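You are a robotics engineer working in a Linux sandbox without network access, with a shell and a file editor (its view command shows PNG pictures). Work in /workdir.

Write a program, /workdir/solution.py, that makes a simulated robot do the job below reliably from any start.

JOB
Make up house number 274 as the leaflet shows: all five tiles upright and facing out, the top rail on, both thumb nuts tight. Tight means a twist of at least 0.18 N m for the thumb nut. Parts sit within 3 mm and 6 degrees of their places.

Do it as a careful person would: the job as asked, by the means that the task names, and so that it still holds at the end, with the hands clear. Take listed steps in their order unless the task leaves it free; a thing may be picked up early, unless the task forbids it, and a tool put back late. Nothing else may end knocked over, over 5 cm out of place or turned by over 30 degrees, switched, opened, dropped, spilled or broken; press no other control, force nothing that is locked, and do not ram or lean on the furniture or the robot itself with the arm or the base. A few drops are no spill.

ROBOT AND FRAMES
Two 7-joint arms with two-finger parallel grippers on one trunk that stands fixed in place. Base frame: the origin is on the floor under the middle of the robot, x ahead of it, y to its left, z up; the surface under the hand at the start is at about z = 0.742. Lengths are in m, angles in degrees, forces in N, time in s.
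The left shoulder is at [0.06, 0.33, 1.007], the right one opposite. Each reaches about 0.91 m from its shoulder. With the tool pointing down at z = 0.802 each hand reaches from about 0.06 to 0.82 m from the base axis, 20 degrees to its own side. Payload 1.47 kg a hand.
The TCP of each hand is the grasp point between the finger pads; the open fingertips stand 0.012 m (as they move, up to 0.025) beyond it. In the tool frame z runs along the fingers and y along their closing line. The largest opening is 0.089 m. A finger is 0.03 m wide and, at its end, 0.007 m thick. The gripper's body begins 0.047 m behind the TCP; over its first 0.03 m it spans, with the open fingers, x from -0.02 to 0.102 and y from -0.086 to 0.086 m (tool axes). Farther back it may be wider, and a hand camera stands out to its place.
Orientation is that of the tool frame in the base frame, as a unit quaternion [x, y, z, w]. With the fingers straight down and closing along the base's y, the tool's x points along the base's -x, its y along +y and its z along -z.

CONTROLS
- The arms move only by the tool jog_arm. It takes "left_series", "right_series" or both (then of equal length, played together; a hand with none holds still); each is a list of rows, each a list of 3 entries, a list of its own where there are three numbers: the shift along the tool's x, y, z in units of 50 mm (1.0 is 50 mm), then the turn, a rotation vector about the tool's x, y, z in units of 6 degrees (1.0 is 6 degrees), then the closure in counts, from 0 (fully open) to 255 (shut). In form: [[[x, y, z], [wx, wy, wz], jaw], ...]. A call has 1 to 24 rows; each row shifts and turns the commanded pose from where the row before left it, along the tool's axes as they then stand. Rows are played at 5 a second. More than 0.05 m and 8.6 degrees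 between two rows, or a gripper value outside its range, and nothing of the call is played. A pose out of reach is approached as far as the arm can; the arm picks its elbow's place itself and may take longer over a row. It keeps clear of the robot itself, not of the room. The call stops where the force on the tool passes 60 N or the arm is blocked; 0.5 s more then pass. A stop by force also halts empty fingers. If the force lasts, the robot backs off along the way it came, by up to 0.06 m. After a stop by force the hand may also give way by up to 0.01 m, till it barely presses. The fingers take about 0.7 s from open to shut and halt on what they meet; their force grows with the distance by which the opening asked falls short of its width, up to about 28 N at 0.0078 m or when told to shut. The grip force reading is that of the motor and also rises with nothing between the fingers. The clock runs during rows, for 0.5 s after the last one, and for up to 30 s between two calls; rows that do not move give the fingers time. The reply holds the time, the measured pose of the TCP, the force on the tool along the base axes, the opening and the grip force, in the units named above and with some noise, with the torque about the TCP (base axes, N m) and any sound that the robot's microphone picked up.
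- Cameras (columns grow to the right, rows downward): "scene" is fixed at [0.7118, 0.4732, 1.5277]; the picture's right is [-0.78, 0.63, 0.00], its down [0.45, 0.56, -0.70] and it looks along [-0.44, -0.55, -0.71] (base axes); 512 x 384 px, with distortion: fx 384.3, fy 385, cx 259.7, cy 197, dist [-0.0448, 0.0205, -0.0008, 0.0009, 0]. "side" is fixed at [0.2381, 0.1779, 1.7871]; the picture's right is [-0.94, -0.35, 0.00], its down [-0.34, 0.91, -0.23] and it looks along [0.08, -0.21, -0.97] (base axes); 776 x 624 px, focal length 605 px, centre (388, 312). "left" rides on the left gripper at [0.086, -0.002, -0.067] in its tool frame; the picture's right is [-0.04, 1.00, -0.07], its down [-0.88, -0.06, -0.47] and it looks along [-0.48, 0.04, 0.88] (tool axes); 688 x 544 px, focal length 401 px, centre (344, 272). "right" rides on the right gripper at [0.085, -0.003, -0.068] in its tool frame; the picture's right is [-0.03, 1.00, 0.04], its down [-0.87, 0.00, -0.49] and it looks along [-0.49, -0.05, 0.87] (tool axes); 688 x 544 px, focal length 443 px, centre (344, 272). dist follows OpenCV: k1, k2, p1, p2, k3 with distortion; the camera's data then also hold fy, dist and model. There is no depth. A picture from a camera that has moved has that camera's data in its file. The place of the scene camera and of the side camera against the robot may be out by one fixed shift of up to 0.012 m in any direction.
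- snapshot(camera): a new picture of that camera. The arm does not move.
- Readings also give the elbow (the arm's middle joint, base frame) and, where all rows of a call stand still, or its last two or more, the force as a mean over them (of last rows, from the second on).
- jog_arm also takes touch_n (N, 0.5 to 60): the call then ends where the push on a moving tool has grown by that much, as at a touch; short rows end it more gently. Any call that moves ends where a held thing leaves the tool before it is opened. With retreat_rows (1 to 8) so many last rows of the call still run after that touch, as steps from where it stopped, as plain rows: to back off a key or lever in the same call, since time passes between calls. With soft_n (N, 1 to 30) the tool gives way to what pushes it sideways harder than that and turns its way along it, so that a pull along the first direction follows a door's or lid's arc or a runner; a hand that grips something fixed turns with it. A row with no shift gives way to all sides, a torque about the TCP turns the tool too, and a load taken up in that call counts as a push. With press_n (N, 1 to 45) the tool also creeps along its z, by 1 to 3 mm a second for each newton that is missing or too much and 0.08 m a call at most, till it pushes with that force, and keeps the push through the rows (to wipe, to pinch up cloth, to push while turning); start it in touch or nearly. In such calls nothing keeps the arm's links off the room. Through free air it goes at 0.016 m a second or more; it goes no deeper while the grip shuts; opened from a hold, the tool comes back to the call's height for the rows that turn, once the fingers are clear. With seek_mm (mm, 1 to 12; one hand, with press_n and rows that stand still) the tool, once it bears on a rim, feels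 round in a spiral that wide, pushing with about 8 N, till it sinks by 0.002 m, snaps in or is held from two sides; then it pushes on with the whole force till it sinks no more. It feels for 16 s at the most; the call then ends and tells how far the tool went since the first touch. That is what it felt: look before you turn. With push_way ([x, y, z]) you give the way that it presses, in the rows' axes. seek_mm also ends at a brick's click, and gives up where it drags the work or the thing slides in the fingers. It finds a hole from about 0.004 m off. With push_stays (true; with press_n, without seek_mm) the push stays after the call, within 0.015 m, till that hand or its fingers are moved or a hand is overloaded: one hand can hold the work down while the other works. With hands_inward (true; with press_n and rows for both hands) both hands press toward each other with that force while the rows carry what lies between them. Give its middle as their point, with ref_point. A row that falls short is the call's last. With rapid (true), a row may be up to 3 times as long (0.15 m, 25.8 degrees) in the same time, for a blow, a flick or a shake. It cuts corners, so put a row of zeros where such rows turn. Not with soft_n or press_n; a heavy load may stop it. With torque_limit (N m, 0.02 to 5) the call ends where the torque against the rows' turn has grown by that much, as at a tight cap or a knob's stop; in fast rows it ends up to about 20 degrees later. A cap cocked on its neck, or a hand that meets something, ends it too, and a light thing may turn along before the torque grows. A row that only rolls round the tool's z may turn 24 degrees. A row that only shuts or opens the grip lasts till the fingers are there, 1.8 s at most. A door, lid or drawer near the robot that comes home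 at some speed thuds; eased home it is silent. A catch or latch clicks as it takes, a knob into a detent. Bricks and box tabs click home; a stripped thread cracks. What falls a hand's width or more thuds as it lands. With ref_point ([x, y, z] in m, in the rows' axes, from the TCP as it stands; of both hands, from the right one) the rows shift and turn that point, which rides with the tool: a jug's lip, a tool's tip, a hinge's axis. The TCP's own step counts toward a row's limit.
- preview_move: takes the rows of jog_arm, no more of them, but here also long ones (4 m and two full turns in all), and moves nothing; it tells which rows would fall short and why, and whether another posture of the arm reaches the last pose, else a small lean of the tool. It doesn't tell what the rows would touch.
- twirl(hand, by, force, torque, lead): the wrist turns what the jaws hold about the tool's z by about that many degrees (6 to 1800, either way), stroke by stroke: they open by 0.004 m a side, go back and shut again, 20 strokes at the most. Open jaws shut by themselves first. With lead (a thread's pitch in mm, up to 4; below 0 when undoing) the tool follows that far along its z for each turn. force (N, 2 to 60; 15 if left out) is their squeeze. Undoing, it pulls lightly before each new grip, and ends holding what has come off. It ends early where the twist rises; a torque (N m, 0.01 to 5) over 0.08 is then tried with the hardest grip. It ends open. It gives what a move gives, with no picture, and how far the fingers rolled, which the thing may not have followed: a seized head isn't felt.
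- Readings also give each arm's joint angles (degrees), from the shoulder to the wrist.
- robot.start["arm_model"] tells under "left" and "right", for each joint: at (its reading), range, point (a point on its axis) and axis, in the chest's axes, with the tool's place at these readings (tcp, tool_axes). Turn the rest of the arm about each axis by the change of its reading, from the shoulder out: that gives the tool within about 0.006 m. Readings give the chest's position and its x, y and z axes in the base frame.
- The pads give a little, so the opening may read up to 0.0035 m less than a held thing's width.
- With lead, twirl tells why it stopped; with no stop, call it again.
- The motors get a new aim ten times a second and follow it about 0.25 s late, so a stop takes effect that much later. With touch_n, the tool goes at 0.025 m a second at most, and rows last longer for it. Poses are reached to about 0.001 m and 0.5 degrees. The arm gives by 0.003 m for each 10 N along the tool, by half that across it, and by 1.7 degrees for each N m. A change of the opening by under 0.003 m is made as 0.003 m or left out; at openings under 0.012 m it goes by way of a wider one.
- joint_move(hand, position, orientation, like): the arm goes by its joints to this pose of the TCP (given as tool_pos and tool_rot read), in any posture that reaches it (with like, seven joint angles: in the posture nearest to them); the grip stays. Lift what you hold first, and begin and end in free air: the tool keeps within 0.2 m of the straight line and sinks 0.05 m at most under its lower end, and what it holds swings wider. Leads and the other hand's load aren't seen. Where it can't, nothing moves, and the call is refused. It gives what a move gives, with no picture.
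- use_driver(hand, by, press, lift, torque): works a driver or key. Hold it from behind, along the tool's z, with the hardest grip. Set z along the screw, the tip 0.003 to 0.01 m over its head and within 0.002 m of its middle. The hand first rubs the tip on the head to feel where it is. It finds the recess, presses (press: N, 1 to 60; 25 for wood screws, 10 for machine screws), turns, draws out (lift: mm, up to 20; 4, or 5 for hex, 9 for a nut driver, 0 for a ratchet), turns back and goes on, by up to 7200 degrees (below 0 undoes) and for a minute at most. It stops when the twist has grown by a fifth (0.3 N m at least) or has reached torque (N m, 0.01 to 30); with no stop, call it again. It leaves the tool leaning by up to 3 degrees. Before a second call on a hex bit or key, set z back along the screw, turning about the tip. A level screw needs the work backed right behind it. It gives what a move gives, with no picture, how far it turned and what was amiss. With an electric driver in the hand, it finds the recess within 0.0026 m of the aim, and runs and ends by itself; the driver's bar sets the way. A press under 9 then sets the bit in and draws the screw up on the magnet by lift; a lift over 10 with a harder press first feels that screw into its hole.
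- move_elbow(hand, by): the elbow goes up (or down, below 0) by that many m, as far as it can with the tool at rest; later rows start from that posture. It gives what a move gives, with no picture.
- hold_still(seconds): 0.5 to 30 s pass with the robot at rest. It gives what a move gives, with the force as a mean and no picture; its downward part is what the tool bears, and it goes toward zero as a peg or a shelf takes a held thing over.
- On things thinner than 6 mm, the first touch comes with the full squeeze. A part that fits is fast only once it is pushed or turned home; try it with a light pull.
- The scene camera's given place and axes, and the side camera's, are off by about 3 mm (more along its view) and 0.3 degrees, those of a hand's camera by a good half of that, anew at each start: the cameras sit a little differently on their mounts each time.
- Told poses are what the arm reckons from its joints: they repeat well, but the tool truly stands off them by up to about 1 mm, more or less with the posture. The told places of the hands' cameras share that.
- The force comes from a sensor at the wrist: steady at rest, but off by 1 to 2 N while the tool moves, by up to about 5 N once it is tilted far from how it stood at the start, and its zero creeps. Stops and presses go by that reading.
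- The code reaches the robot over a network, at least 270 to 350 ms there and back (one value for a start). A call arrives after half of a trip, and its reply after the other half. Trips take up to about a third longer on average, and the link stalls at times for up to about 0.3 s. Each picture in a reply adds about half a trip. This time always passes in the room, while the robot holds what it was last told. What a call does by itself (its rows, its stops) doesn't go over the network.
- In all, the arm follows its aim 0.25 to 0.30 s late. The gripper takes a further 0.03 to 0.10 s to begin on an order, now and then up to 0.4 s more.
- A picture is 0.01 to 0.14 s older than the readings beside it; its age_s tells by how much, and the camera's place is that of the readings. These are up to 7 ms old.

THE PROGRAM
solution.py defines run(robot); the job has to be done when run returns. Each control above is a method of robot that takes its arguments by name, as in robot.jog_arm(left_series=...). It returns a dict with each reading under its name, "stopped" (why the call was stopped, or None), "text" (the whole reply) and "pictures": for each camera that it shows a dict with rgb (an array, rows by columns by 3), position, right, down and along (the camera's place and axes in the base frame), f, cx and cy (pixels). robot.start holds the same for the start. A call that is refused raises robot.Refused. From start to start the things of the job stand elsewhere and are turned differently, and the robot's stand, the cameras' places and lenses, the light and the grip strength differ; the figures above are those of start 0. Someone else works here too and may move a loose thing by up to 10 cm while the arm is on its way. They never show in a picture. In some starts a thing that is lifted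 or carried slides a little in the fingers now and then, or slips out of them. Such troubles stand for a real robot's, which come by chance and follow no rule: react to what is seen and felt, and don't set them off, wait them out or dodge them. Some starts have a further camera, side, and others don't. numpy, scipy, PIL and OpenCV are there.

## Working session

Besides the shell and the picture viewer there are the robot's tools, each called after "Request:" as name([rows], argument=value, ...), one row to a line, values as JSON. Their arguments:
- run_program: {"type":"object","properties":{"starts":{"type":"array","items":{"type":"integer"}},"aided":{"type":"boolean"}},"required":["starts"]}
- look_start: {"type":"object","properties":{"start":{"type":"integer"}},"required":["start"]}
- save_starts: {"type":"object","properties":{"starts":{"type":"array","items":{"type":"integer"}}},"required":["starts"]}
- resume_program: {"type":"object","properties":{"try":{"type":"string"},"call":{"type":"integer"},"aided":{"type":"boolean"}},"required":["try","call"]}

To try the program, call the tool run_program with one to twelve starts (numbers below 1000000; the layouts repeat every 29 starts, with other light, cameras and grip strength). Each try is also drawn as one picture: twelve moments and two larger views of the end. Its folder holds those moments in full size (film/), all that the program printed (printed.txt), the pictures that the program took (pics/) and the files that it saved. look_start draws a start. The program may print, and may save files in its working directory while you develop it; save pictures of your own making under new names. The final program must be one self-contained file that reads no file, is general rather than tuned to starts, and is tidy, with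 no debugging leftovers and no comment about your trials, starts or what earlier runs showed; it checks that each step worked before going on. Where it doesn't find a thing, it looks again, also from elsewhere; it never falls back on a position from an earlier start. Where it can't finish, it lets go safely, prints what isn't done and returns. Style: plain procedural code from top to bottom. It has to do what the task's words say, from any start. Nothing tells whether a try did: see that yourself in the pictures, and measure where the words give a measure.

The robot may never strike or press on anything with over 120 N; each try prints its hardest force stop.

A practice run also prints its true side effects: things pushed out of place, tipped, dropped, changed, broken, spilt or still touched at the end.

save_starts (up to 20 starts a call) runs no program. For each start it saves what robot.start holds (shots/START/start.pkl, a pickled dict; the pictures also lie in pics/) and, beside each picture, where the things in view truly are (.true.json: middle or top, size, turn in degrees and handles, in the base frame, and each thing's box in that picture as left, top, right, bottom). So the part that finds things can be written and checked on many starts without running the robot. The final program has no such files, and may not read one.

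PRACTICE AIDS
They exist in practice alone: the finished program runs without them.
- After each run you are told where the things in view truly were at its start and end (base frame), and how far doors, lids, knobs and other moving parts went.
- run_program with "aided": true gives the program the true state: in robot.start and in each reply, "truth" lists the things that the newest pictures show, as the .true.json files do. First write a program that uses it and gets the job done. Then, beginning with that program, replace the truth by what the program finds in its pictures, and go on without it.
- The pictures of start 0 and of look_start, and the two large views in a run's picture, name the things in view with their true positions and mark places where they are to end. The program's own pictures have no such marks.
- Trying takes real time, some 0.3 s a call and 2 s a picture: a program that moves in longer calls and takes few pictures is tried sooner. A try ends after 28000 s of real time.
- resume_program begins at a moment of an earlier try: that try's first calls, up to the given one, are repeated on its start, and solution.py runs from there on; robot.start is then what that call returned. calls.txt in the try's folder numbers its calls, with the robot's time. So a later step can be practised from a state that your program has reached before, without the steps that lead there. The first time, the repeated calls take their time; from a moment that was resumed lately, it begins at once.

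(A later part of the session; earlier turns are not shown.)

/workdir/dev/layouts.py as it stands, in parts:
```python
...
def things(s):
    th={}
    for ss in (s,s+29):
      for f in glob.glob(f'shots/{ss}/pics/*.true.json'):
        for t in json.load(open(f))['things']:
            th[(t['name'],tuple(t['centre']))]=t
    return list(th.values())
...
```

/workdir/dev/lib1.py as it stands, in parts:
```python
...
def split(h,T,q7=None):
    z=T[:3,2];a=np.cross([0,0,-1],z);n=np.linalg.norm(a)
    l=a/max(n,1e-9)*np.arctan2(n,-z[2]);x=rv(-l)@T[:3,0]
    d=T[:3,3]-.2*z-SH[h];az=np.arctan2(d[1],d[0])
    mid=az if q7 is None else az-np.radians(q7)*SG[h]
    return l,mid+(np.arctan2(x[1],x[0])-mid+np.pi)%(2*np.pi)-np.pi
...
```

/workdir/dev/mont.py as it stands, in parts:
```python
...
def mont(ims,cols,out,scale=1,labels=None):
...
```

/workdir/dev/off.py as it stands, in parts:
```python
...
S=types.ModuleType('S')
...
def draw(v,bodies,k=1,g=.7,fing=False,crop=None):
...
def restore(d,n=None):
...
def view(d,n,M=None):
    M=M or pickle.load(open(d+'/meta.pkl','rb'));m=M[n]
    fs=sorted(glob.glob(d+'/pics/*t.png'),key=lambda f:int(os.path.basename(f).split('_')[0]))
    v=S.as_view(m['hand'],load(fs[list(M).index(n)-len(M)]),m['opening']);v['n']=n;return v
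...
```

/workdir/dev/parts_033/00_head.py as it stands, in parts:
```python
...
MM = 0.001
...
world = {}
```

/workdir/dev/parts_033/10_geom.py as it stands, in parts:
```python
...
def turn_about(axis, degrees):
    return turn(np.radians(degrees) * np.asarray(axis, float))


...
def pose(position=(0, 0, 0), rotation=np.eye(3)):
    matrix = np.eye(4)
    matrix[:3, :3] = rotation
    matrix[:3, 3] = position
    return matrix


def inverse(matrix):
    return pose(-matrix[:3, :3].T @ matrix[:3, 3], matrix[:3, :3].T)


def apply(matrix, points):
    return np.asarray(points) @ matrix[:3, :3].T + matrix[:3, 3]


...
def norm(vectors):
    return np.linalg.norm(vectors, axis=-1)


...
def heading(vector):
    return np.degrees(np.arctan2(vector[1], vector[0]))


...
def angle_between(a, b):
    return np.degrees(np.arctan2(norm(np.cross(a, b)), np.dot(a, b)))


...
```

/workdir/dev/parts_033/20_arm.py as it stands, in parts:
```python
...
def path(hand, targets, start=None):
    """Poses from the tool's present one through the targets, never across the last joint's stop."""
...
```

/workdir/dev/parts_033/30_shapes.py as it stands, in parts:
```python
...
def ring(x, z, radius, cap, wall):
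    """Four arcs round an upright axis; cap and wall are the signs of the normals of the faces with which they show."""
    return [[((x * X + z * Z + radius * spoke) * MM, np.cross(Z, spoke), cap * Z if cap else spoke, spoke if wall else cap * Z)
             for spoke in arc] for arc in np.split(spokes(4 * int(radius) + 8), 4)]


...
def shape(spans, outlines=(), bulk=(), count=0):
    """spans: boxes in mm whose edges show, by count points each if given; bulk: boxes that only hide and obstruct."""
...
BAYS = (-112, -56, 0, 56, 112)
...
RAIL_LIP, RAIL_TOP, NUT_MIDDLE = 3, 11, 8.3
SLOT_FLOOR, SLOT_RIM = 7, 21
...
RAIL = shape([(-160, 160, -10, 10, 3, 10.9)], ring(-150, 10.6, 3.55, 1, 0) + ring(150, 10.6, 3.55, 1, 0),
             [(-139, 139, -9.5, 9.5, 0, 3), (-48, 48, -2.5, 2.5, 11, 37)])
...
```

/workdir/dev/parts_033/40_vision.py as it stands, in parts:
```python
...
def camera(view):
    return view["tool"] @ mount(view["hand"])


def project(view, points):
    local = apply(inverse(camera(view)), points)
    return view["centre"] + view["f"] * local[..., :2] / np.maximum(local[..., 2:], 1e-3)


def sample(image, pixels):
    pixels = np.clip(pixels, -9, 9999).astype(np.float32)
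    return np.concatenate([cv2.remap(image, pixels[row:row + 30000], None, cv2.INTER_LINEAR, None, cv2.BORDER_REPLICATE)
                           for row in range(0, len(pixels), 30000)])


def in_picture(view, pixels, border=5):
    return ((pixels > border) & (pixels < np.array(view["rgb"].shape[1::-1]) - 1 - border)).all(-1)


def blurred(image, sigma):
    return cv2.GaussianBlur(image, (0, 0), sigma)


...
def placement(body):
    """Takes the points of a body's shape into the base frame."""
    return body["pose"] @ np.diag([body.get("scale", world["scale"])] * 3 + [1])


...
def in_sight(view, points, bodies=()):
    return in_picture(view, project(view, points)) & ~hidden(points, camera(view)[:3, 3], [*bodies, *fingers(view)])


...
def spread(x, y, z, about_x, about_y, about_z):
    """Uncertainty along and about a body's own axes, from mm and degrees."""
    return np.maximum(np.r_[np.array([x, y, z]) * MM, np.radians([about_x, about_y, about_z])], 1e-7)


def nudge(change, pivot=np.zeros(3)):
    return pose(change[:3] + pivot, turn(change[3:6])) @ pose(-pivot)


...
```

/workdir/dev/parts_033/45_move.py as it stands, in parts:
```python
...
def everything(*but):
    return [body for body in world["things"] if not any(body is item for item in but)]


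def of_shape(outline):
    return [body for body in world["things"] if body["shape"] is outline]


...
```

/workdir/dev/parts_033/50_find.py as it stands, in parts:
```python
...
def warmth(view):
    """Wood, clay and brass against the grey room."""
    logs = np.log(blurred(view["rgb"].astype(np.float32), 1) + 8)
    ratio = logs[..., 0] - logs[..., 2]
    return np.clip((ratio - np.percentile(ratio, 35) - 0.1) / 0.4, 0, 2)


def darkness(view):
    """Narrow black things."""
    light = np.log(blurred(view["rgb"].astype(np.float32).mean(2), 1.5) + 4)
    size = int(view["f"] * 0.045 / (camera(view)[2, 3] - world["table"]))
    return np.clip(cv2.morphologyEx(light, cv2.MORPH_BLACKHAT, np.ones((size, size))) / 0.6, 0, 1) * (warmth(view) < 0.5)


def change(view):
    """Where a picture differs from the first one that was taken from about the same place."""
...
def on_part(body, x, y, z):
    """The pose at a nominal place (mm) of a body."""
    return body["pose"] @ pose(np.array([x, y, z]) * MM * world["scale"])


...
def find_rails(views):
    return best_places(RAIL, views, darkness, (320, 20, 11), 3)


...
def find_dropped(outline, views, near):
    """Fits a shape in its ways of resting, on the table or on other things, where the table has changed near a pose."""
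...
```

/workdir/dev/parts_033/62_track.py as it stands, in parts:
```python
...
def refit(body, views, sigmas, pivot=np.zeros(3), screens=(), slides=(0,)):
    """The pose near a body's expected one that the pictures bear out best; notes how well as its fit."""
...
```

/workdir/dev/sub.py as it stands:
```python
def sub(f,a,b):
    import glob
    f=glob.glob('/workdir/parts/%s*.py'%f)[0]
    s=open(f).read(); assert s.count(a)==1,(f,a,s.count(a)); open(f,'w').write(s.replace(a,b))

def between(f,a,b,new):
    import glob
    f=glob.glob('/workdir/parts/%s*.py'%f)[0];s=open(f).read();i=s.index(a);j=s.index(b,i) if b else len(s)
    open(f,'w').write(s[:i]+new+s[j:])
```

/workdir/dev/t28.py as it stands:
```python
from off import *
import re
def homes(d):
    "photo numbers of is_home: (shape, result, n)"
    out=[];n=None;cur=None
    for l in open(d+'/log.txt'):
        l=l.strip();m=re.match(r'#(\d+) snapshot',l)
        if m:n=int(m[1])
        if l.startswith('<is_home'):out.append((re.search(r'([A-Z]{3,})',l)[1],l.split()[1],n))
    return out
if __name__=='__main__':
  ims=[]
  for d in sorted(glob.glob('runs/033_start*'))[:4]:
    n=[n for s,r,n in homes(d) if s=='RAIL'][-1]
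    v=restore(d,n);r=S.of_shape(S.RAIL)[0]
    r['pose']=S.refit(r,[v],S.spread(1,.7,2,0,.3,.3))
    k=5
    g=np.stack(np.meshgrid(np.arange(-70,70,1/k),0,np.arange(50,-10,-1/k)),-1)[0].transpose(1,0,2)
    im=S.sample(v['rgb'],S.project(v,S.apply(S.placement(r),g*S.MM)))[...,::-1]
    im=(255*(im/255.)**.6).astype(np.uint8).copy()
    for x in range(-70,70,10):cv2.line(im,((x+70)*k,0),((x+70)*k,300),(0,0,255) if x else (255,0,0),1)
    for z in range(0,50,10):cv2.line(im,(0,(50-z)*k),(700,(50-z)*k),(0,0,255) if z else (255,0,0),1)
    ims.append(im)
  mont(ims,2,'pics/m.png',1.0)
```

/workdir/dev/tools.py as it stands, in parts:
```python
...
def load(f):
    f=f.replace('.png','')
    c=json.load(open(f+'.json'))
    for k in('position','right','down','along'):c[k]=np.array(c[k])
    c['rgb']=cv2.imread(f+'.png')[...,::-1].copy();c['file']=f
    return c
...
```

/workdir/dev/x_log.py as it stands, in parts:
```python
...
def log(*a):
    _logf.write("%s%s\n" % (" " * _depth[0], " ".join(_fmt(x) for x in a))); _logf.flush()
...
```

```bash
cd /workdir; python3 - <<'P'
import sys;sys.path.insert(0,'dev')
from sub import sub,between
sub('30','''RAIL.update(yaws=(0,), restings=[((320, 20, 15), 0, np.eye(3))])''','''RAIL.update(yaws=(0, 180), restings=[((320, 20, 15), 0, np.eye(3)), ((320, 14, 18), 10, turn_about(X, 90))])''')
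sub('30','''SLOT_FLOOR, SLOT_RIM = 7, 21
''','''SLOT_FLOOR, SLOT_RIM = 7, 21
RAIL_UNDERSIDE = [(x + aside, 0, RAIL_LIP) for x in BAYS for aside in (-12, 12)]
RAIL_SCROLL = [(side * x, 0, z) for side in (-1, 1) for x, z in ((3, 32), (10, 28), (33, 25), (35, 31), (40, 34), (46, 33), (50, 28))]
''')
between('50','def darkness(view)','def change(view)','''def darkness(view):
    """Narrow black things."""
    if "darkness" not in view:
        light = np.log(blurred(view["rgb"].astype(np.float32).mean(2), 1.5) + 4)
        size = int(view["f"] * 0.045 / (camera(view)[2, 3] - world["table"]))
        dips = cv2.morphologyEx(light, cv2.MORPH_BLACKHAT, np.ones((size, size)))
        view["darkness"] = np.clip(dips / 0.6, 0, 1) * (warmth(view) < 0.5)
    return view["darkness"]


''')
sub('50','''def fitted(outline, start, views, sigmas, **traits):''','''def blackness(rail, views):
    """How black the pictures are both along a rail and on its scroll, from 0 to 1. Its edges alone match too much."""
    shares = []
    for spots in (RAIL_UNDERSIDE, RAIL_SCROLL):
        points = apply(placement(rail), np.array(spots) * MM)
        values = [value for view in views for value in sample(darkness(view), project(view, points)[None])[0, in_sight(view, points)]]
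        shares.append(sum(values) / (len(values) + 1))
    return min(shares)


def fitted(outline, start, views, sigmas, **traits):''')
P
cat > dev/t33.py <<'P'
from t28 import *
cv2.setNumThreads(1)
o=[]
for d in sorted(glob.glob('runs/03[0123]_start*')+glob.glob('runs/02[3679]_start*')):
    M=pickle.load(open(d+'/meta.pkl','rb'));K=list(M)
    n=min(n for n in M if len(M[n]['things'])>14);restore(d,n)
    V=[view(d,k,M) for k in K[:8]];r=S.of_shape(S.RAIL)[0]
    V=[v for v in V if S.in_picture(v,S.project(v,r['pose'][:3,3]),-40)]
    side=[S.blackness(dict(r,pose=r['pose']@S.pose([0,.007*s,.01],S.turn_about(S.X,90*s))),V) for s in(-1,1)]
    o.append((round(S.blackness(r,V),2),round(max(side),2),d[5:]))
print(' '.join('%.2f/%.2f'%x[:2] for x in sorted(o)),sorted(o)[:3])
P
python3 dev/t33.py
cat > dev/t34.py <<'P'
from t28 import *
cv2.setNumThreads(1)
def overviews(d):
    "lists of 8 photo numbers that precede a likeliest_place"
    out=[];ph=[]
    for l in open(d+'/log.txt'):
        l=l.strip();m=re.match(r'#(\d+) snapshot',l)
        if m:ph.append(int(m[1]))
        if l.startswith('>likeliest') and ph[-8:] not in out:out.append(ph[-8:])
    return out
f=lambda b,V:'%s y%.0f tilt%.0f@%.0f fit %.2f bl %.2f'%(b['pose'][:3,3]*1000,S.heading(b['pose'][:,0]),S.angle_between(b['pose'][:3,2],S.Z),S.heading(b['pose'][:,2]),b['fit'],S.blackness(b,[v for v in V if S.in_picture(v,S.project(v,b['pose'][:3,3]),-40)]))
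if __name__=='__main__':
 for d in sys.argv[1:]:
  d='runs/'+d;M=pickle.load(open(d+'/meta.pkl','rb'))
  for ph in overviews(d):
    restore(d,ph[-1]);V=[view(d,k,M) for k in ph];S.world['first views']=[view(d,k,M) for k in list(M)[:8]]
    r=S.of_shape(S.RAIL)[0];S.world['things']=S.everything(r)
    print(d,ph[-1],'rail z %.3f'%(r['pose'][2,3]-S.world['table']),'seat',f(S.fitted(S.RAIL,S.on_part(S.world['frame'],0,0,101),V,S.spread(1,1,3,0,0,.3)),V))
    if '421' in d:
        for b in S.find_rails(V):print('  upright',f(b,V))
        t=time.time();R=sorted(S.find_dropped(S.RAIL,V,r['pose']),key=lambda b:-b['fit'])
        for b in R[:8]:print('  dropped',f(b,V))
        print(time.time()-t)
P
python3 dev/t34.py 033_start421 032_start364 031_start7 031_start16 031_start11 027_start125
```

```text
runs/033_start421 235 rail z 0.160 seat [702.795  73.868 828.511] y-45 tilt0@-90 fit 0.58 bl 0.00
  dropped [700.148  72.187 741.222] y135 tilt98@45 fit 0.82 bl 0.07
  dropped [710.192  56.168 759.209] y135 tilt84@45 fit 0.79 bl 0.02
  dropped [735.927  45.583 737.941] y135 tilt45@-133 fit 0.75 bl 0.15
  dropped [621.179  79.89  742.179] y-52 tilt90@-142 fit 0.63 bl 0.02
  dropped [722.871  63.542 764.837] y-45 tilt21@-133 fit 0.60 bl 0.29
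  dropped [617.541  77.3   746.459] y-52 tilt149@-141 fit 0.58 bl 0.18
  dropped [617.54   77.303 746.532] y-52 tilt150@-141 fit 0.58 bl 0.19
  dropped [617.533  77.305 746.549] y-52 tilt150@-141 fit 0.58 bl 0.19
43.392271757125854
runs/033_start421 266 rail z 0.096 seat [705.337  71.549 828.287] y-45 tilt0@-91 fit 0.57 bl 0.00
  dropped [691.17   80.107 740.05 ] y135 tilt101@45 fit 0.81 bl 0.07
  dropped [716.278  55.62  742.394] y135 tilt102@45 fit 0.81 bl 0.05
  dropped [712.469  57.866 754.704] y135 tilt69@45 fit 0.74 bl 0.00
  dropped [715.135  54.981 752.199] y-45 tilt71@44 fit 0.74 bl 0.01
  dropped [621.244  79.797 742.179] y-52 tilt90@-142 fit 0.62 bl 0.02
  dropped [611.314  71.928 741.586] y128 tilt1@33 fit 0.55 bl 0.51
  dropped [620.274  79.669 738.687] y-52 tilt50@-141 fit 0.55 bl 0.17
  dropped [617.954  77.35  740.274] y-52 tilt4@-137 fit 0.55 bl 0.72
44.65007567405701
runs/033_start421 297 rail z 0.096 seat [705.616  71.198 828.719] y-45 tilt0@-91 fit 0.58 bl 0.00
  dropped [696.861  74.641 739.099] y135 tilt98@45 fit 0.80 bl 0.12
  dropped [621.397  79.783 742.179] y-52 tilt90@-142 fit 0.64 bl 0.02
  dropped [621.398  79.785 742.179] y-52 tilt90@-142 fit 0.64 bl 0.02
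  dropped [601.686  79.379 723.706] y128 tilt101@38 fit 0.61 bl 0.46
  dropped [623.145  81.822 737.989] y128 tilt64@-142 fit 0.60 bl 0.06
  dropped [621.256  84.658 727.52 ] y-52 tilt117@-143 fit 0.55 bl 0.17
  dropped [616.116  76.209 745.073] y-52 tilt124@-142 fit 0.54 bl 0.03
  dropped [616.121  76.05  744.749] y-52 tilt123@-142 fit 0.53 bl 0.03
50.10972023010254
runs/032_start364 136 rail z -0.000 seat [599.367 -87.352 823.321] y-88 tilt0@175 fit 0.58 bl 0.05
runs/032_start364 264 rail z 0.099 seat [603.16  -85.551 843.04 ] y-88 tilt0@175 fit 0.74 bl 0.47
runs/032_start364 311 rail z 0.099 seat [603.16  -85.335 842.807] y-88 tilt0@175 fit 0.75 bl 0.45
runs/032_start364 353 rail z 0.099 seat [603.13  -85.407 842.671] y-88 tilt0@175 fit 0.73 bl 0.48
runs/031_start7 56 rail z 0.000 seat [ 609.251 -105.189  870.828] y-92 tilt0@159 fit 0.62 bl 0.01
runs/031_start7 113 rail z -0.000 seat [ 608.331 -104.13   868.464] y-91 tilt0@159 fit 0.52 bl 0.04
runs/031_start7 244 rail z 0.109 seat [ 606.122 -103.964  856.448] y-91 tilt0@159 fit 0.72 bl 0.36
runs/031_start7 277 rail z 0.109 seat [ 606.08  -103.897  856.743] y-91 tilt0@159 fit 0.73 bl 0.35
runs/031_start7 380 rail z 0.109 seat [ 605.221 -104.255  856.321] y-92 tilt0@159 fit 0.68 bl 0.34
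runs/031_start7 399 rail z 0.109 seat [ 605.656 -103.56   859.253] y-92 tilt0@159 fit 0.66 bl 0.29
runs/031_start7 418 rail z 0.109 seat [ 605.085 -104.453  856.234] y-92 tilt0@159 fit 0.72 bl 0.21
runs/031_start7 450 rail z 0.109 seat [ 605.433 -104.326  856.364] y-92 tilt0@159 fit 0.70 bl 0.36
runs/031_start7 482 rail z 0.109 seat [ 605.507 -104.189  856.775] y-92 tilt0@159 fit 0.69 bl 0.35
runs/031_start16 91 rail z 0.000 seat [599.991 -88.04  825.104] y-88 tilt0@175 fit 0.55 bl 0.01
runs/031_start16 231 rail z 0.137 seat [598.111 -86.858 817.477] y-88 tilt0@175 fit 0.67 bl 0.00
runs/031_start16 303 rail z 0.099 seat [603.558 -87.353 843.21 ] y-88 tilt0@175 fit 0.71 bl 0.47
runs/031_start16 341 rail z 0.099 seat [603.373 -87.046 843.195] y-88 tilt0@175 fit 0.69 bl 0.46
runs/031_start11 93 rail z -0.000 seat [512.506 -68.134 820.269] y-94 tilt0@-133 fit 0.49 bl 0.44
runs/031_start11 241 rail z 0.137 seat [513.613 -69.769 840.061] y-94 tilt0@-133 fit 0.74 bl 0.34
runs/031_start11 266 rail z 0.007 seat [513.755 -69.626 839.835] y-94 tilt0@-133 fit 0.75 bl 0.44
runs/031_start11 292 rail z 0.021 seat [513.672 -69.901 839.779] y-94 tilt0@-133 fit 0.78 bl 0.37
runs/031_start11 333 rail z 0.037 seat [513.775 -70.029 839.716] y-94 tilt0@-133 fit 0.74 bl 0.35
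runs/031_start11 490 rail z 0.037 seat [513.65  -69.839 840.039] y-94 tilt0@-133 fit 0.74 bl 0.31
runs/031_start11 552 rail z 0.037 seat [513.758 -69.717 840.166] y-94 tilt0@-133 fit 0.75 bl 0.34
runs/031_start11 614 rail z 0.037 seat [513.562 -69.982 840.035] y-94 tilt0@-133 fit 0.76 bl 0.29
runs/031_start11 845 rail z 0.034 seat [513.771 -69.807 840.39 ] y-94 tilt0@-133 fit 0.73 bl 0.33
runs/031_start11 1171 rail z 0.034 seat [513.57  -69.849 840.195] y-94 tilt0@-133 fit 0.73 bl 0.31
runs/031_start11 1481 rail z 0.029 seat [513.671 -69.72  839.945] y-94 tilt0@-133 fit 0.75 bl 0.35
runs/031_start11 1708 rail z 0.029 seat [513.62  -69.785 840.347] y-94 tilt0@-133 fit 0.74 bl 0.35Traceback (most recent call last):
  File "/workdir/dev/t33.py", line 6, in <module>
    n=min(n for n in M if len(M[n]['things'])>14);restore(d,n)
ValueError: min() iterable argument is empty
```

```bash
cd /workdir; cat > dev/t35.py <<'P'
from t28 import *
d='runs/033_start421';M=pickle.load(open(d+'/meta.pkl','rb'));restore(d,235)
b=dict(shape=S.RAIL,pose=S.pose([.6212,.0799,.7422],S.turn_about(S.Z,-52)@S.turn_about(S.X,90))@S.nudge(np.r_[0,0,0,0,np.pi,0],.007*S.Z))
ims=[]
for n in (222,230,232,237,269,277):
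    v=view(d,n,M);ims.append(draw(v,[] if n in(230,269) else [b],2,.55,crop=(S.on_part(b,-30,0,8)[:3,3],(520,400))))
mont(ims,3,'pics/m.png',1)
P
python3 dev/t35.py
```

```text
(no output)
```

View /workdir/pics/m.png

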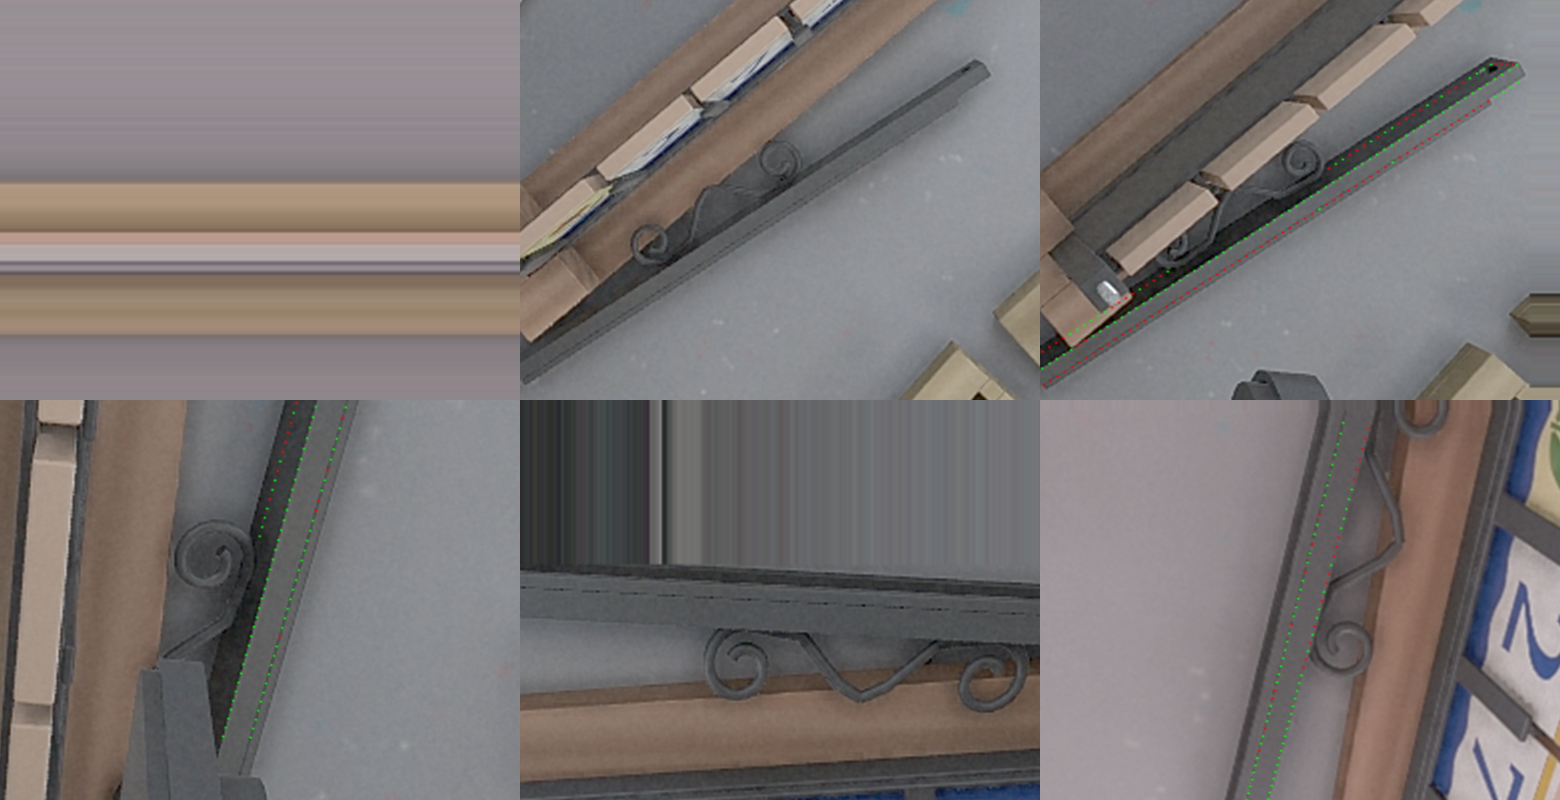

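```bash
cd /workdir; cat > dev/t36.py <<'P'
from t28 import *
cv2.setNumThreads(1)
rings=S.ring(-150,10.6,3.55,1,0)+S.ring(150,10.6,3.55,1,0)
NEW=[S.shape([(-160,160,-10,10,b,10.9),(-139,139,-10,10,z,b)],rings,[(-48,48,-2.5,2.5,11,37)]) for b,z in((3,0),(3,-1))]
def marks(d):
    out={};n=None;st=None
    for l in open(d+'/log.txt'):
        l=l.strip()
        if l.startswith('>fit_'):st=l.split()[0][1:]
        if l.startswith('>still_there RAIL'):out.setdefault(st,[]).append([int(x) for x in re.findall(r'view(\d+)',l)])
    return out
R={}
for d in sorted(glob.glob('runs/03[23]_start*')+glob.glob('runs/029_start*')):
    if '421' in d or '427' in d:continue
    M=pickle.load(open(d+'/meta.pkl','rb'));K=list(M);mk=marks(d)
    nh=[n for s,r,n in homes(d) if s=='RAIL'][-1]
    n0=min(n for n in M if len(M[n]['things'])>14)
    for name,n,ph,sig in [('survey',n0,K[:8],S.spread(3,3,0,0,0,1)),('look',0,mk['fit_rail'][0],0),('reach',0,mk['fit_rail'][1],0),('grip',0,mk['fit_rail'][-1],0),('home',nh,[nh],S.spread(1,.7,2,0,.3,.3)),('nutL',0,mk['fit_nut'][0],0),('nutR',0,mk['fit_nut'][-1],0)]:
        if not n:n=ph[-1];sig=S.spread(2,2,.5,0,0,.7)
        restore(d,n);V=[view(d,k,M) for k in ph];r=S.of_shape(S.RAIL)[0];row=[]
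        for sh in [S.RAIL]+NEW:
            r['shape']=sh;p=S.refit(r,V,sig)
            if sh is S.RAIL:p0=p
            e=np.array([(-1 if name=='nutL' else 1 if name=='nutR' else 0)*.15*np.sign(p[:3,0]@S.world['frame']['pose'][:3,0]),0,0])
            row+=[r['fit'],*((S.apply(S.inverse(p0)@p,e)-e)*1000)]
        R.setdefault(name,[]).append(row)
for k,v in R.items():
    v=np.array(v);print(k.ljust(7),*['fit %.2f min %.2f shift max %s |'%(v[:,i].mean(),v[:,i].min(),np.abs(v[:,i+1:i+4]).max(0).round(1)) for i in(0,4,8)])
P
python3 dev/t36.py
```

```text
survey  fit 0.84 min 0.74 shift max [0. 0. 0.] | fit 0.85 min 0.74 shift max [0.1 0.3 0. ] | fit 0.84 min 0.74 shift max [0.1 0.4 0. ] |
look    fit 0.76 min 0.56 shift max [0. 0. 0.] | fit 0.76 min 0.56 shift max [0.  0.1 0. ] | fit 0.76 min 0.56 shift max [0.  0.1 0. ] |
reach   fit 0.71 min 0.11 shift max [0. 0. 0.] | fit 0.71 min 0.11 shift max [0.  0.1 0. ] | fit 0.71 min 0.11 shift max [0.  0.1 0. ] |
grip    fit 0.77 min 0.58 shift max [0. 0. 0.] | fit 0.77 min 0.58 shift max [0.  0.1 0. ] | fit 0.77 min 0.58 shift max [0.  0.1 0. ] |
home    fit 0.55 min 0.38 shift max [0. 0. 0.] | fit 0.78 min 0.70 shift max [0.2 0.4 0.7] | fit 0.73 min 0.61 shift max [0.2 0.6 0.9] |
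nutL    fit 0.70 min 0.54 shift max [0. 0. 0.] | fit 0.72 min 0.52 shift max [11.8  3.   1. ] | fit 0.73 min 0.52 shift max [11.8  3.   1.1] |
nutR    fit 0.72 min 0.45 shift max [0. 0. 0.] | fit 0.75 min 0.57 shift max [2.2 1.1 2.3] | fit 0.75 min 0.43 shift max [2.  0.9 0.5] |
```

```bash
cd /workdir; python3 - <<'P'
s=open('dev/t36.py').read()
s=s[:s.index('R={}')]+'''
if __name__=='__main__':
 E=[]
 for d in sorted(glob.glob('runs/03[23]_start*')+glob.glob('runs/02[79]_start*')):
    if '421' in d or '140' in d:continue
    M=pickle.load(open(d+'/meta.pkl','rb'));K=list(M);mk=marks(d)
    restore(d);fin=[n['pose'][:3,3] for n in S.of_shape(S.NUT)]
    for ph in mk['fit_nut']:
        restore(d,ph[-1]);V=[view(d,k,M) for k in ph];r=S.of_shape(S.RAIL)[0];row=[];F=S.world['frame']['pose'][:3,:3]
        t=min(fin,key=lambda p:S.norm(p-V[0]['tool'][:3,3]))
        err=lambda p:(min((S.on_part(dict(pose=p),x,0,11)[:3,3]-t for x in S.STUDS),key=S.norm)@F*1000)[:2]
        row=[*err(r['pose'])]
        for sh in [S.RAIL]+NEW[:1]:
            r['shape']=sh;p=S.refit(r,V,S.spread(2,2,.5,0,0,.7));row+=[r['fit'],*err(p)]
        E.append(row)
        if np.abs(row[2:]).max()>1.3:print(d[5:],ph,np.round(row,2))
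 E=np.array(E);print(len(E),np.median(np.abs(E),0),np.percentile(np.abs(E),90,axis=0),np.abs(E).max(0))
'''
open('dev/t37.py','w').write(s)
P
python3 dev/t37.py
```

```text
027_start125 [215, 217] [ 0.65  0.08  0.79  2.03 -0.4   0.75  2.03 -0.39]
027_start125 [291, 293] [124.    32.35   0.83 123.69  33.64   0.83 123.69  33.64]
027_start37 [280, 282] [-0.89 -0.54  0.75 -1.01 -1.3   0.74 -1.02 -1.31]
029_start293 [220, 222] [ 0.9  -1.24  0.73  2.37 -0.59  0.76  2.37 -0.64]
029_start294 [183, 185] [ 1.   -1.02  0.66  1.64 -0.26  0.73  1.66 -0.36]
029_start299 [173, 175] [1.61 0.41 0.77 1.95 0.61 0.77 1.96 0.64]
029_start300 [255, 257] [ 1.72 -1.84  0.79  0.96 -1.93  0.77  0.94 -1.94]
029_start304 [187, 189] [ 0.89 -0.38  0.8   1.41  1.04  0.83  1.42  1.13]
029_start304 [254, 256] [ 1.18 -0.34  0.64  1.84 -1.24  0.68  1.78 -1.41]
029_start314 [266, 268] [ 0.55 -2.05  0.74  2.14 -0.97  0.76  2.14 -0.96]
029_start316 [304, 306] [-1.59  1.7   0.73 -1.88  1.54  0.85 -1.88  1.49]
032_start371 [177, 179] [ 0.28 -0.27  0.54 12.95  3.72  0.69  1.14  0.78]
032_start371 [255, 257] [-0.56 -0.72  0.65  0.15 -1.65  0.67  0.14 -1.7 ]
032_start373 [264, 266] [-2.32 -0.68  0.74 -1.49 -0.47  0.74 -1.49 -0.48]
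033_start407 [228, 230] [ 0.78 -0.63  0.61  0.96 -1.76  0.74  0.94 -1.81]
033_start407 [313, 315] [ 1.36 -0.61  0.62  1.68 -0.09  0.76  1.69 -0.16]
033_start411 [180, 182] [ 1.49  0.35  0.55  2.33 -0.52  0.62  2.33 -0.5 ]
033_start411 [256, 258] [ 1.67 -0.65  0.57  1.14 -0.76  0.57  1.6   0.36]
033_start418 [194, 196] [ 0.33 -1.88  0.74  0.14 -1.5   0.77  0.15 -1.47]
033_start418 [278, 280] [-0.66 -0.55  0.78  1.37 -0.91  0.78  1.37 -0.91]
033_start423 [250, 252] [ 0.81 -1.3   0.71  1.61 -2.18  0.7   1.59 -2.14]
033_start424 [179, 181] [ 0.89 -0.16  0.71 -1.85 -0.69  0.61 -1.87 -0.91]
033_start424 [282, 284] [-2.43 -0.35  0.72  0.14 -1.03  0.71 -2.11 -1.03]
033_start427 [801, 803] [ 1.33 -0.63  0.7   2.09  0.36  0.68  2.08  0.38]
033_start434 [393, 395] [-2.7  -0.01  0.86 -1.59  0.51  0.86 -1.59  0.51]
69 [0.84  0.632 0.726 0.748 0.687 0.758 0.772 0.677] [2.18  1.483 0.826 1.968 1.511 0.84  1.977 1.421] [124.002  32.345   0.867 123.69   33.64    0.867 123.69   33.64 ]
```

```bash
cd /workdir; python3 - <<'P'
import sys;sys.path.insert(0,'dev')
from sub import sub,between
between('30','RAIL = shape(','NUT = shape(','''RAIL = shape([(-160, 160, -10, 10, 3, 10.9), (-139, 139, -10, 10, 0, 3)],
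             ring(-150, 10.6, 3.55, 1, 0) + ring(150, 10.6, 3.55, 1, 0), [(-48, 48, -2.5, 2.5, 11, 37)])
''')
P
sed -i 's/    return min(shares)/    return shares/' parts/50_find.py
sed -i "s/bl %.2f'%/bl %s'%/; s/S.blackness(b,\(.*\))$/np.round(S.blackness(b,\1,2))/" dev/t34.py
python3 - <<'P'
s=open('/workdir/dev/t33.py').read()
s=s.replace("    n=min(","    if max(len(m['things']) for m in M.values())<15:continue\n    n=min(")
s=s.replace("o.append((round(S.blackness(r,V),2),round(max(side),2),d[5:]))","o.append((*S.blackness(r,V),*max(side,key=lambda s:s[1])))")
s=s[:s.index("print(' '")]+"print(np.percentile(np.array(o),[0,10,50,90,100],axis=0))"
open('/workdir/dev/t33.py','w').write(s)
P
(python3 dev/t33.py > /tmp/a.txt 2>&1 &) ; python3 dev/t34.py 033_start421 032_start364 031_start7 031_start16 | cut -c1-140; cat /tmp/a.txt
```

```text
runs/033_start421 235 rail z 0.160 seat [705.175  71.161 829.935] y-45 tilt0@-91 fit 0.53 bl [0.   0.17]
  dropped [611.701  72.517 740.853] y128 tilt81@38 fit 0.81 bl [0.77 0.85]
  dropped [611.698  72.519 740.855] y128 tilt81@38 fit 0.81 bl [0.77 0.85]
  dropped [611.7    72.517 740.855] y128 tilt81@38 fit 0.81 bl [0.77 0.85]
  dropped [619.794  78.911 742.406] y-52 tilt99@-142 fit 0.71 bl [0.77 0.02]
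  dropped [620.599  77.92  742.364] y-52 tilt99@-142 fit 0.71 bl [0.77 0.02]
  dropped [619.854  78.841 742.4  ] y-52 tilt99@-142 fit 0.71 bl [0.77 0.02]
  dropped [639.043  54.272 742.22 ] y-52 tilt99@-142 fit 0.70 bl [0.78 0.02]
  dropped [647.331  26.693 740.805] y128 tilt82@38 fit 0.69 bl [0.69 0.39]
56.24396085739136
runs/033_start421 266 rail z 0.096 seat [705.052  71.242 829.122] y-45 tilt0@-91 fit 0.53 bl [0.   0.17]
  dropped [611.741  72.435 740.965] y128 tilt81@38 fit 0.81 bl [0.76 0.84]
  dropped [611.741  72.434 740.965] y128 tilt81@38 fit 0.81 bl [0.76 0.84]
  dropped [611.751  72.422 740.978] y128 tilt81@38 fit 0.81 bl [0.76 0.84]
  dropped [611.742  72.436 740.959] y128 tilt81@38 fit 0.81 bl [0.76 0.84]
  dropped [718.912  59.881 757.528] y-45 tilt13@44 fit 0.73 bl [0.33 0.32]
  dropped [619.991  78.609 742.497] y-52 tilt99@-142 fit 0.71 bl [0.78 0.02]
  dropped [620.036  78.552 742.501] y-52 tilt99@-142 fit 0.71 bl [0.78 0.02]
  dropped [620.039  78.546 742.499] y-52 tilt99@-142 fit 0.71 bl [0.78 0.02]
56.95244884490967
runs/033_start421 297 rail z 0.096 seat [705.291  70.977 830.06 ] y-45 tilt0@-91 fit 0.54 bl [0.   0.17]
  dropped [611.833  72.416 741.471] y128 tilt80@38 fit 0.82 bl [0.78 0.84]
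  dropped [611.832  72.417 741.47 ] y128 tilt80@38 fit 0.82 bl [0.78 0.84]
  dropped [611.833  72.417 741.47 ] y128 tilt80@38 fit 0.82 bl [0.78 0.84]
  dropped [611.878  72.462 741.46 ] y128 tilt80@38 fit 0.81 bl [0.78 0.83]
  dropped [633.319  61.642 742.995] y-52 tilt100@-142 fit 0.73 bl [0.77 0.02]
  dropped [620.09   78.639 743.024] y-52 tilt100@-142 fit 0.72 bl [0.78 0.02]
  dropped [620.092  78.637 743.007] y-52 tilt100@-142 fit 0.72 bl [0.78 0.02]
  dropped [620.081  78.649 743.006] y-52 tilt100@-142 fit 0.72 bl [0.78 0.02]
58.58413767814636
runs/032_start364 136 rail z -0.000 seat [599.158 -87.179 823.35 ] y-88 tilt0@176 fit 0.58 bl [0.08 0.05]
runs/032_start364 264 rail z 0.099 seat [603.365 -85.53  843.148] y-88 tilt0@175 fit 0.66 bl [0.47 0.49]
runs/032_start364 311 rail z 0.099 seat [603.313 -85.325 842.885] y-87 tilt0@175 fit 0.65 bl [0.5  0.45]
runs/032_start364 353 rail z 0.099 seat [603.197 -85.394 842.751] y-88 tilt0@176 fit 0.64 bl [0.49 0.48]
runs/031_start7 56 rail z 0.000 seat [ 609.253 -104.968  872.706] y-92 tilt0@159 fit 0.55 bl [0.07 0.01]
runs/031_start7 113 rail z -0.000 seat [ 607.645 -104.458  866.949] y-91 tilt0@159 fit 0.50 bl [0.07 0.04]
runs/031_start7 244 rail z 0.109 seat [ 606.124 -103.851  857.548] y-91 tilt0@159 fit 0.76 bl [0.37 0.39]
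runs/031_start7 277 rail z 0.109 seat [ 606.149 -103.763  858.088] y-91 tilt0@159 fit 0.78 bl [0.35 0.37]
runs/031_start7 380 rail z 0.109 seat [ 605.298 -104.024  857.511] y-92 tilt0@159 fit 0.74 bl [0.34 0.39]
runs/031_start7 399 rail z 0.109 seat [ 605.784 -104.068  863.02 ] y-92 tilt0@159 fit 0.67 bl [0.31 0.25]
runs/031_start7 418 rail z 0.109 seat [ 605.17  -104.002  857.684] y-92 tilt0@159 fit 0.72 bl [0.22 0.19]
runs/031_start7 450 rail z 0.109 seat [ 605.5   -103.963  857.944] y-92 tilt0@159 fit 0.77 bl [0.36 0.4 ]
runs/031_start7 482 rail z 0.109 seat [ 605.521 -103.886  857.916] y-92 tilt0@159 fit 0.75 bl [0.36 0.39]
runs/031_start16 91 rail z 0.000 seat [600.131 -87.824 826.148] y-88 tilt0@175 fit 0.50 bl [0.2  0.01]
runs/031_start16 231 rail z 0.137 seat [598.466 -86.816 818.922] y-88 tilt0@175 fit 0.63 bl [0.02 0.  ]
runs/031_start16 303 rail z 0.099 seat [603.561 -87.323 843.899] y-88 tilt0@175 fit 0.66 bl [0.47 0.48]
runs/031_start16 341 rail z 0.099 seat [603.388 -87.038 843.849] y-88 tilt0@175 fit 0.67 bl [0.49 0.45]
[[0.748 0.862 0.757 0.047]
 [0.791 0.904 0.819 0.071]
 [0.909 0.966 0.922 0.138]
 [0.966 0.982 0.967 0.225]
 [0.981 0.987 0.979 0.311]]
```

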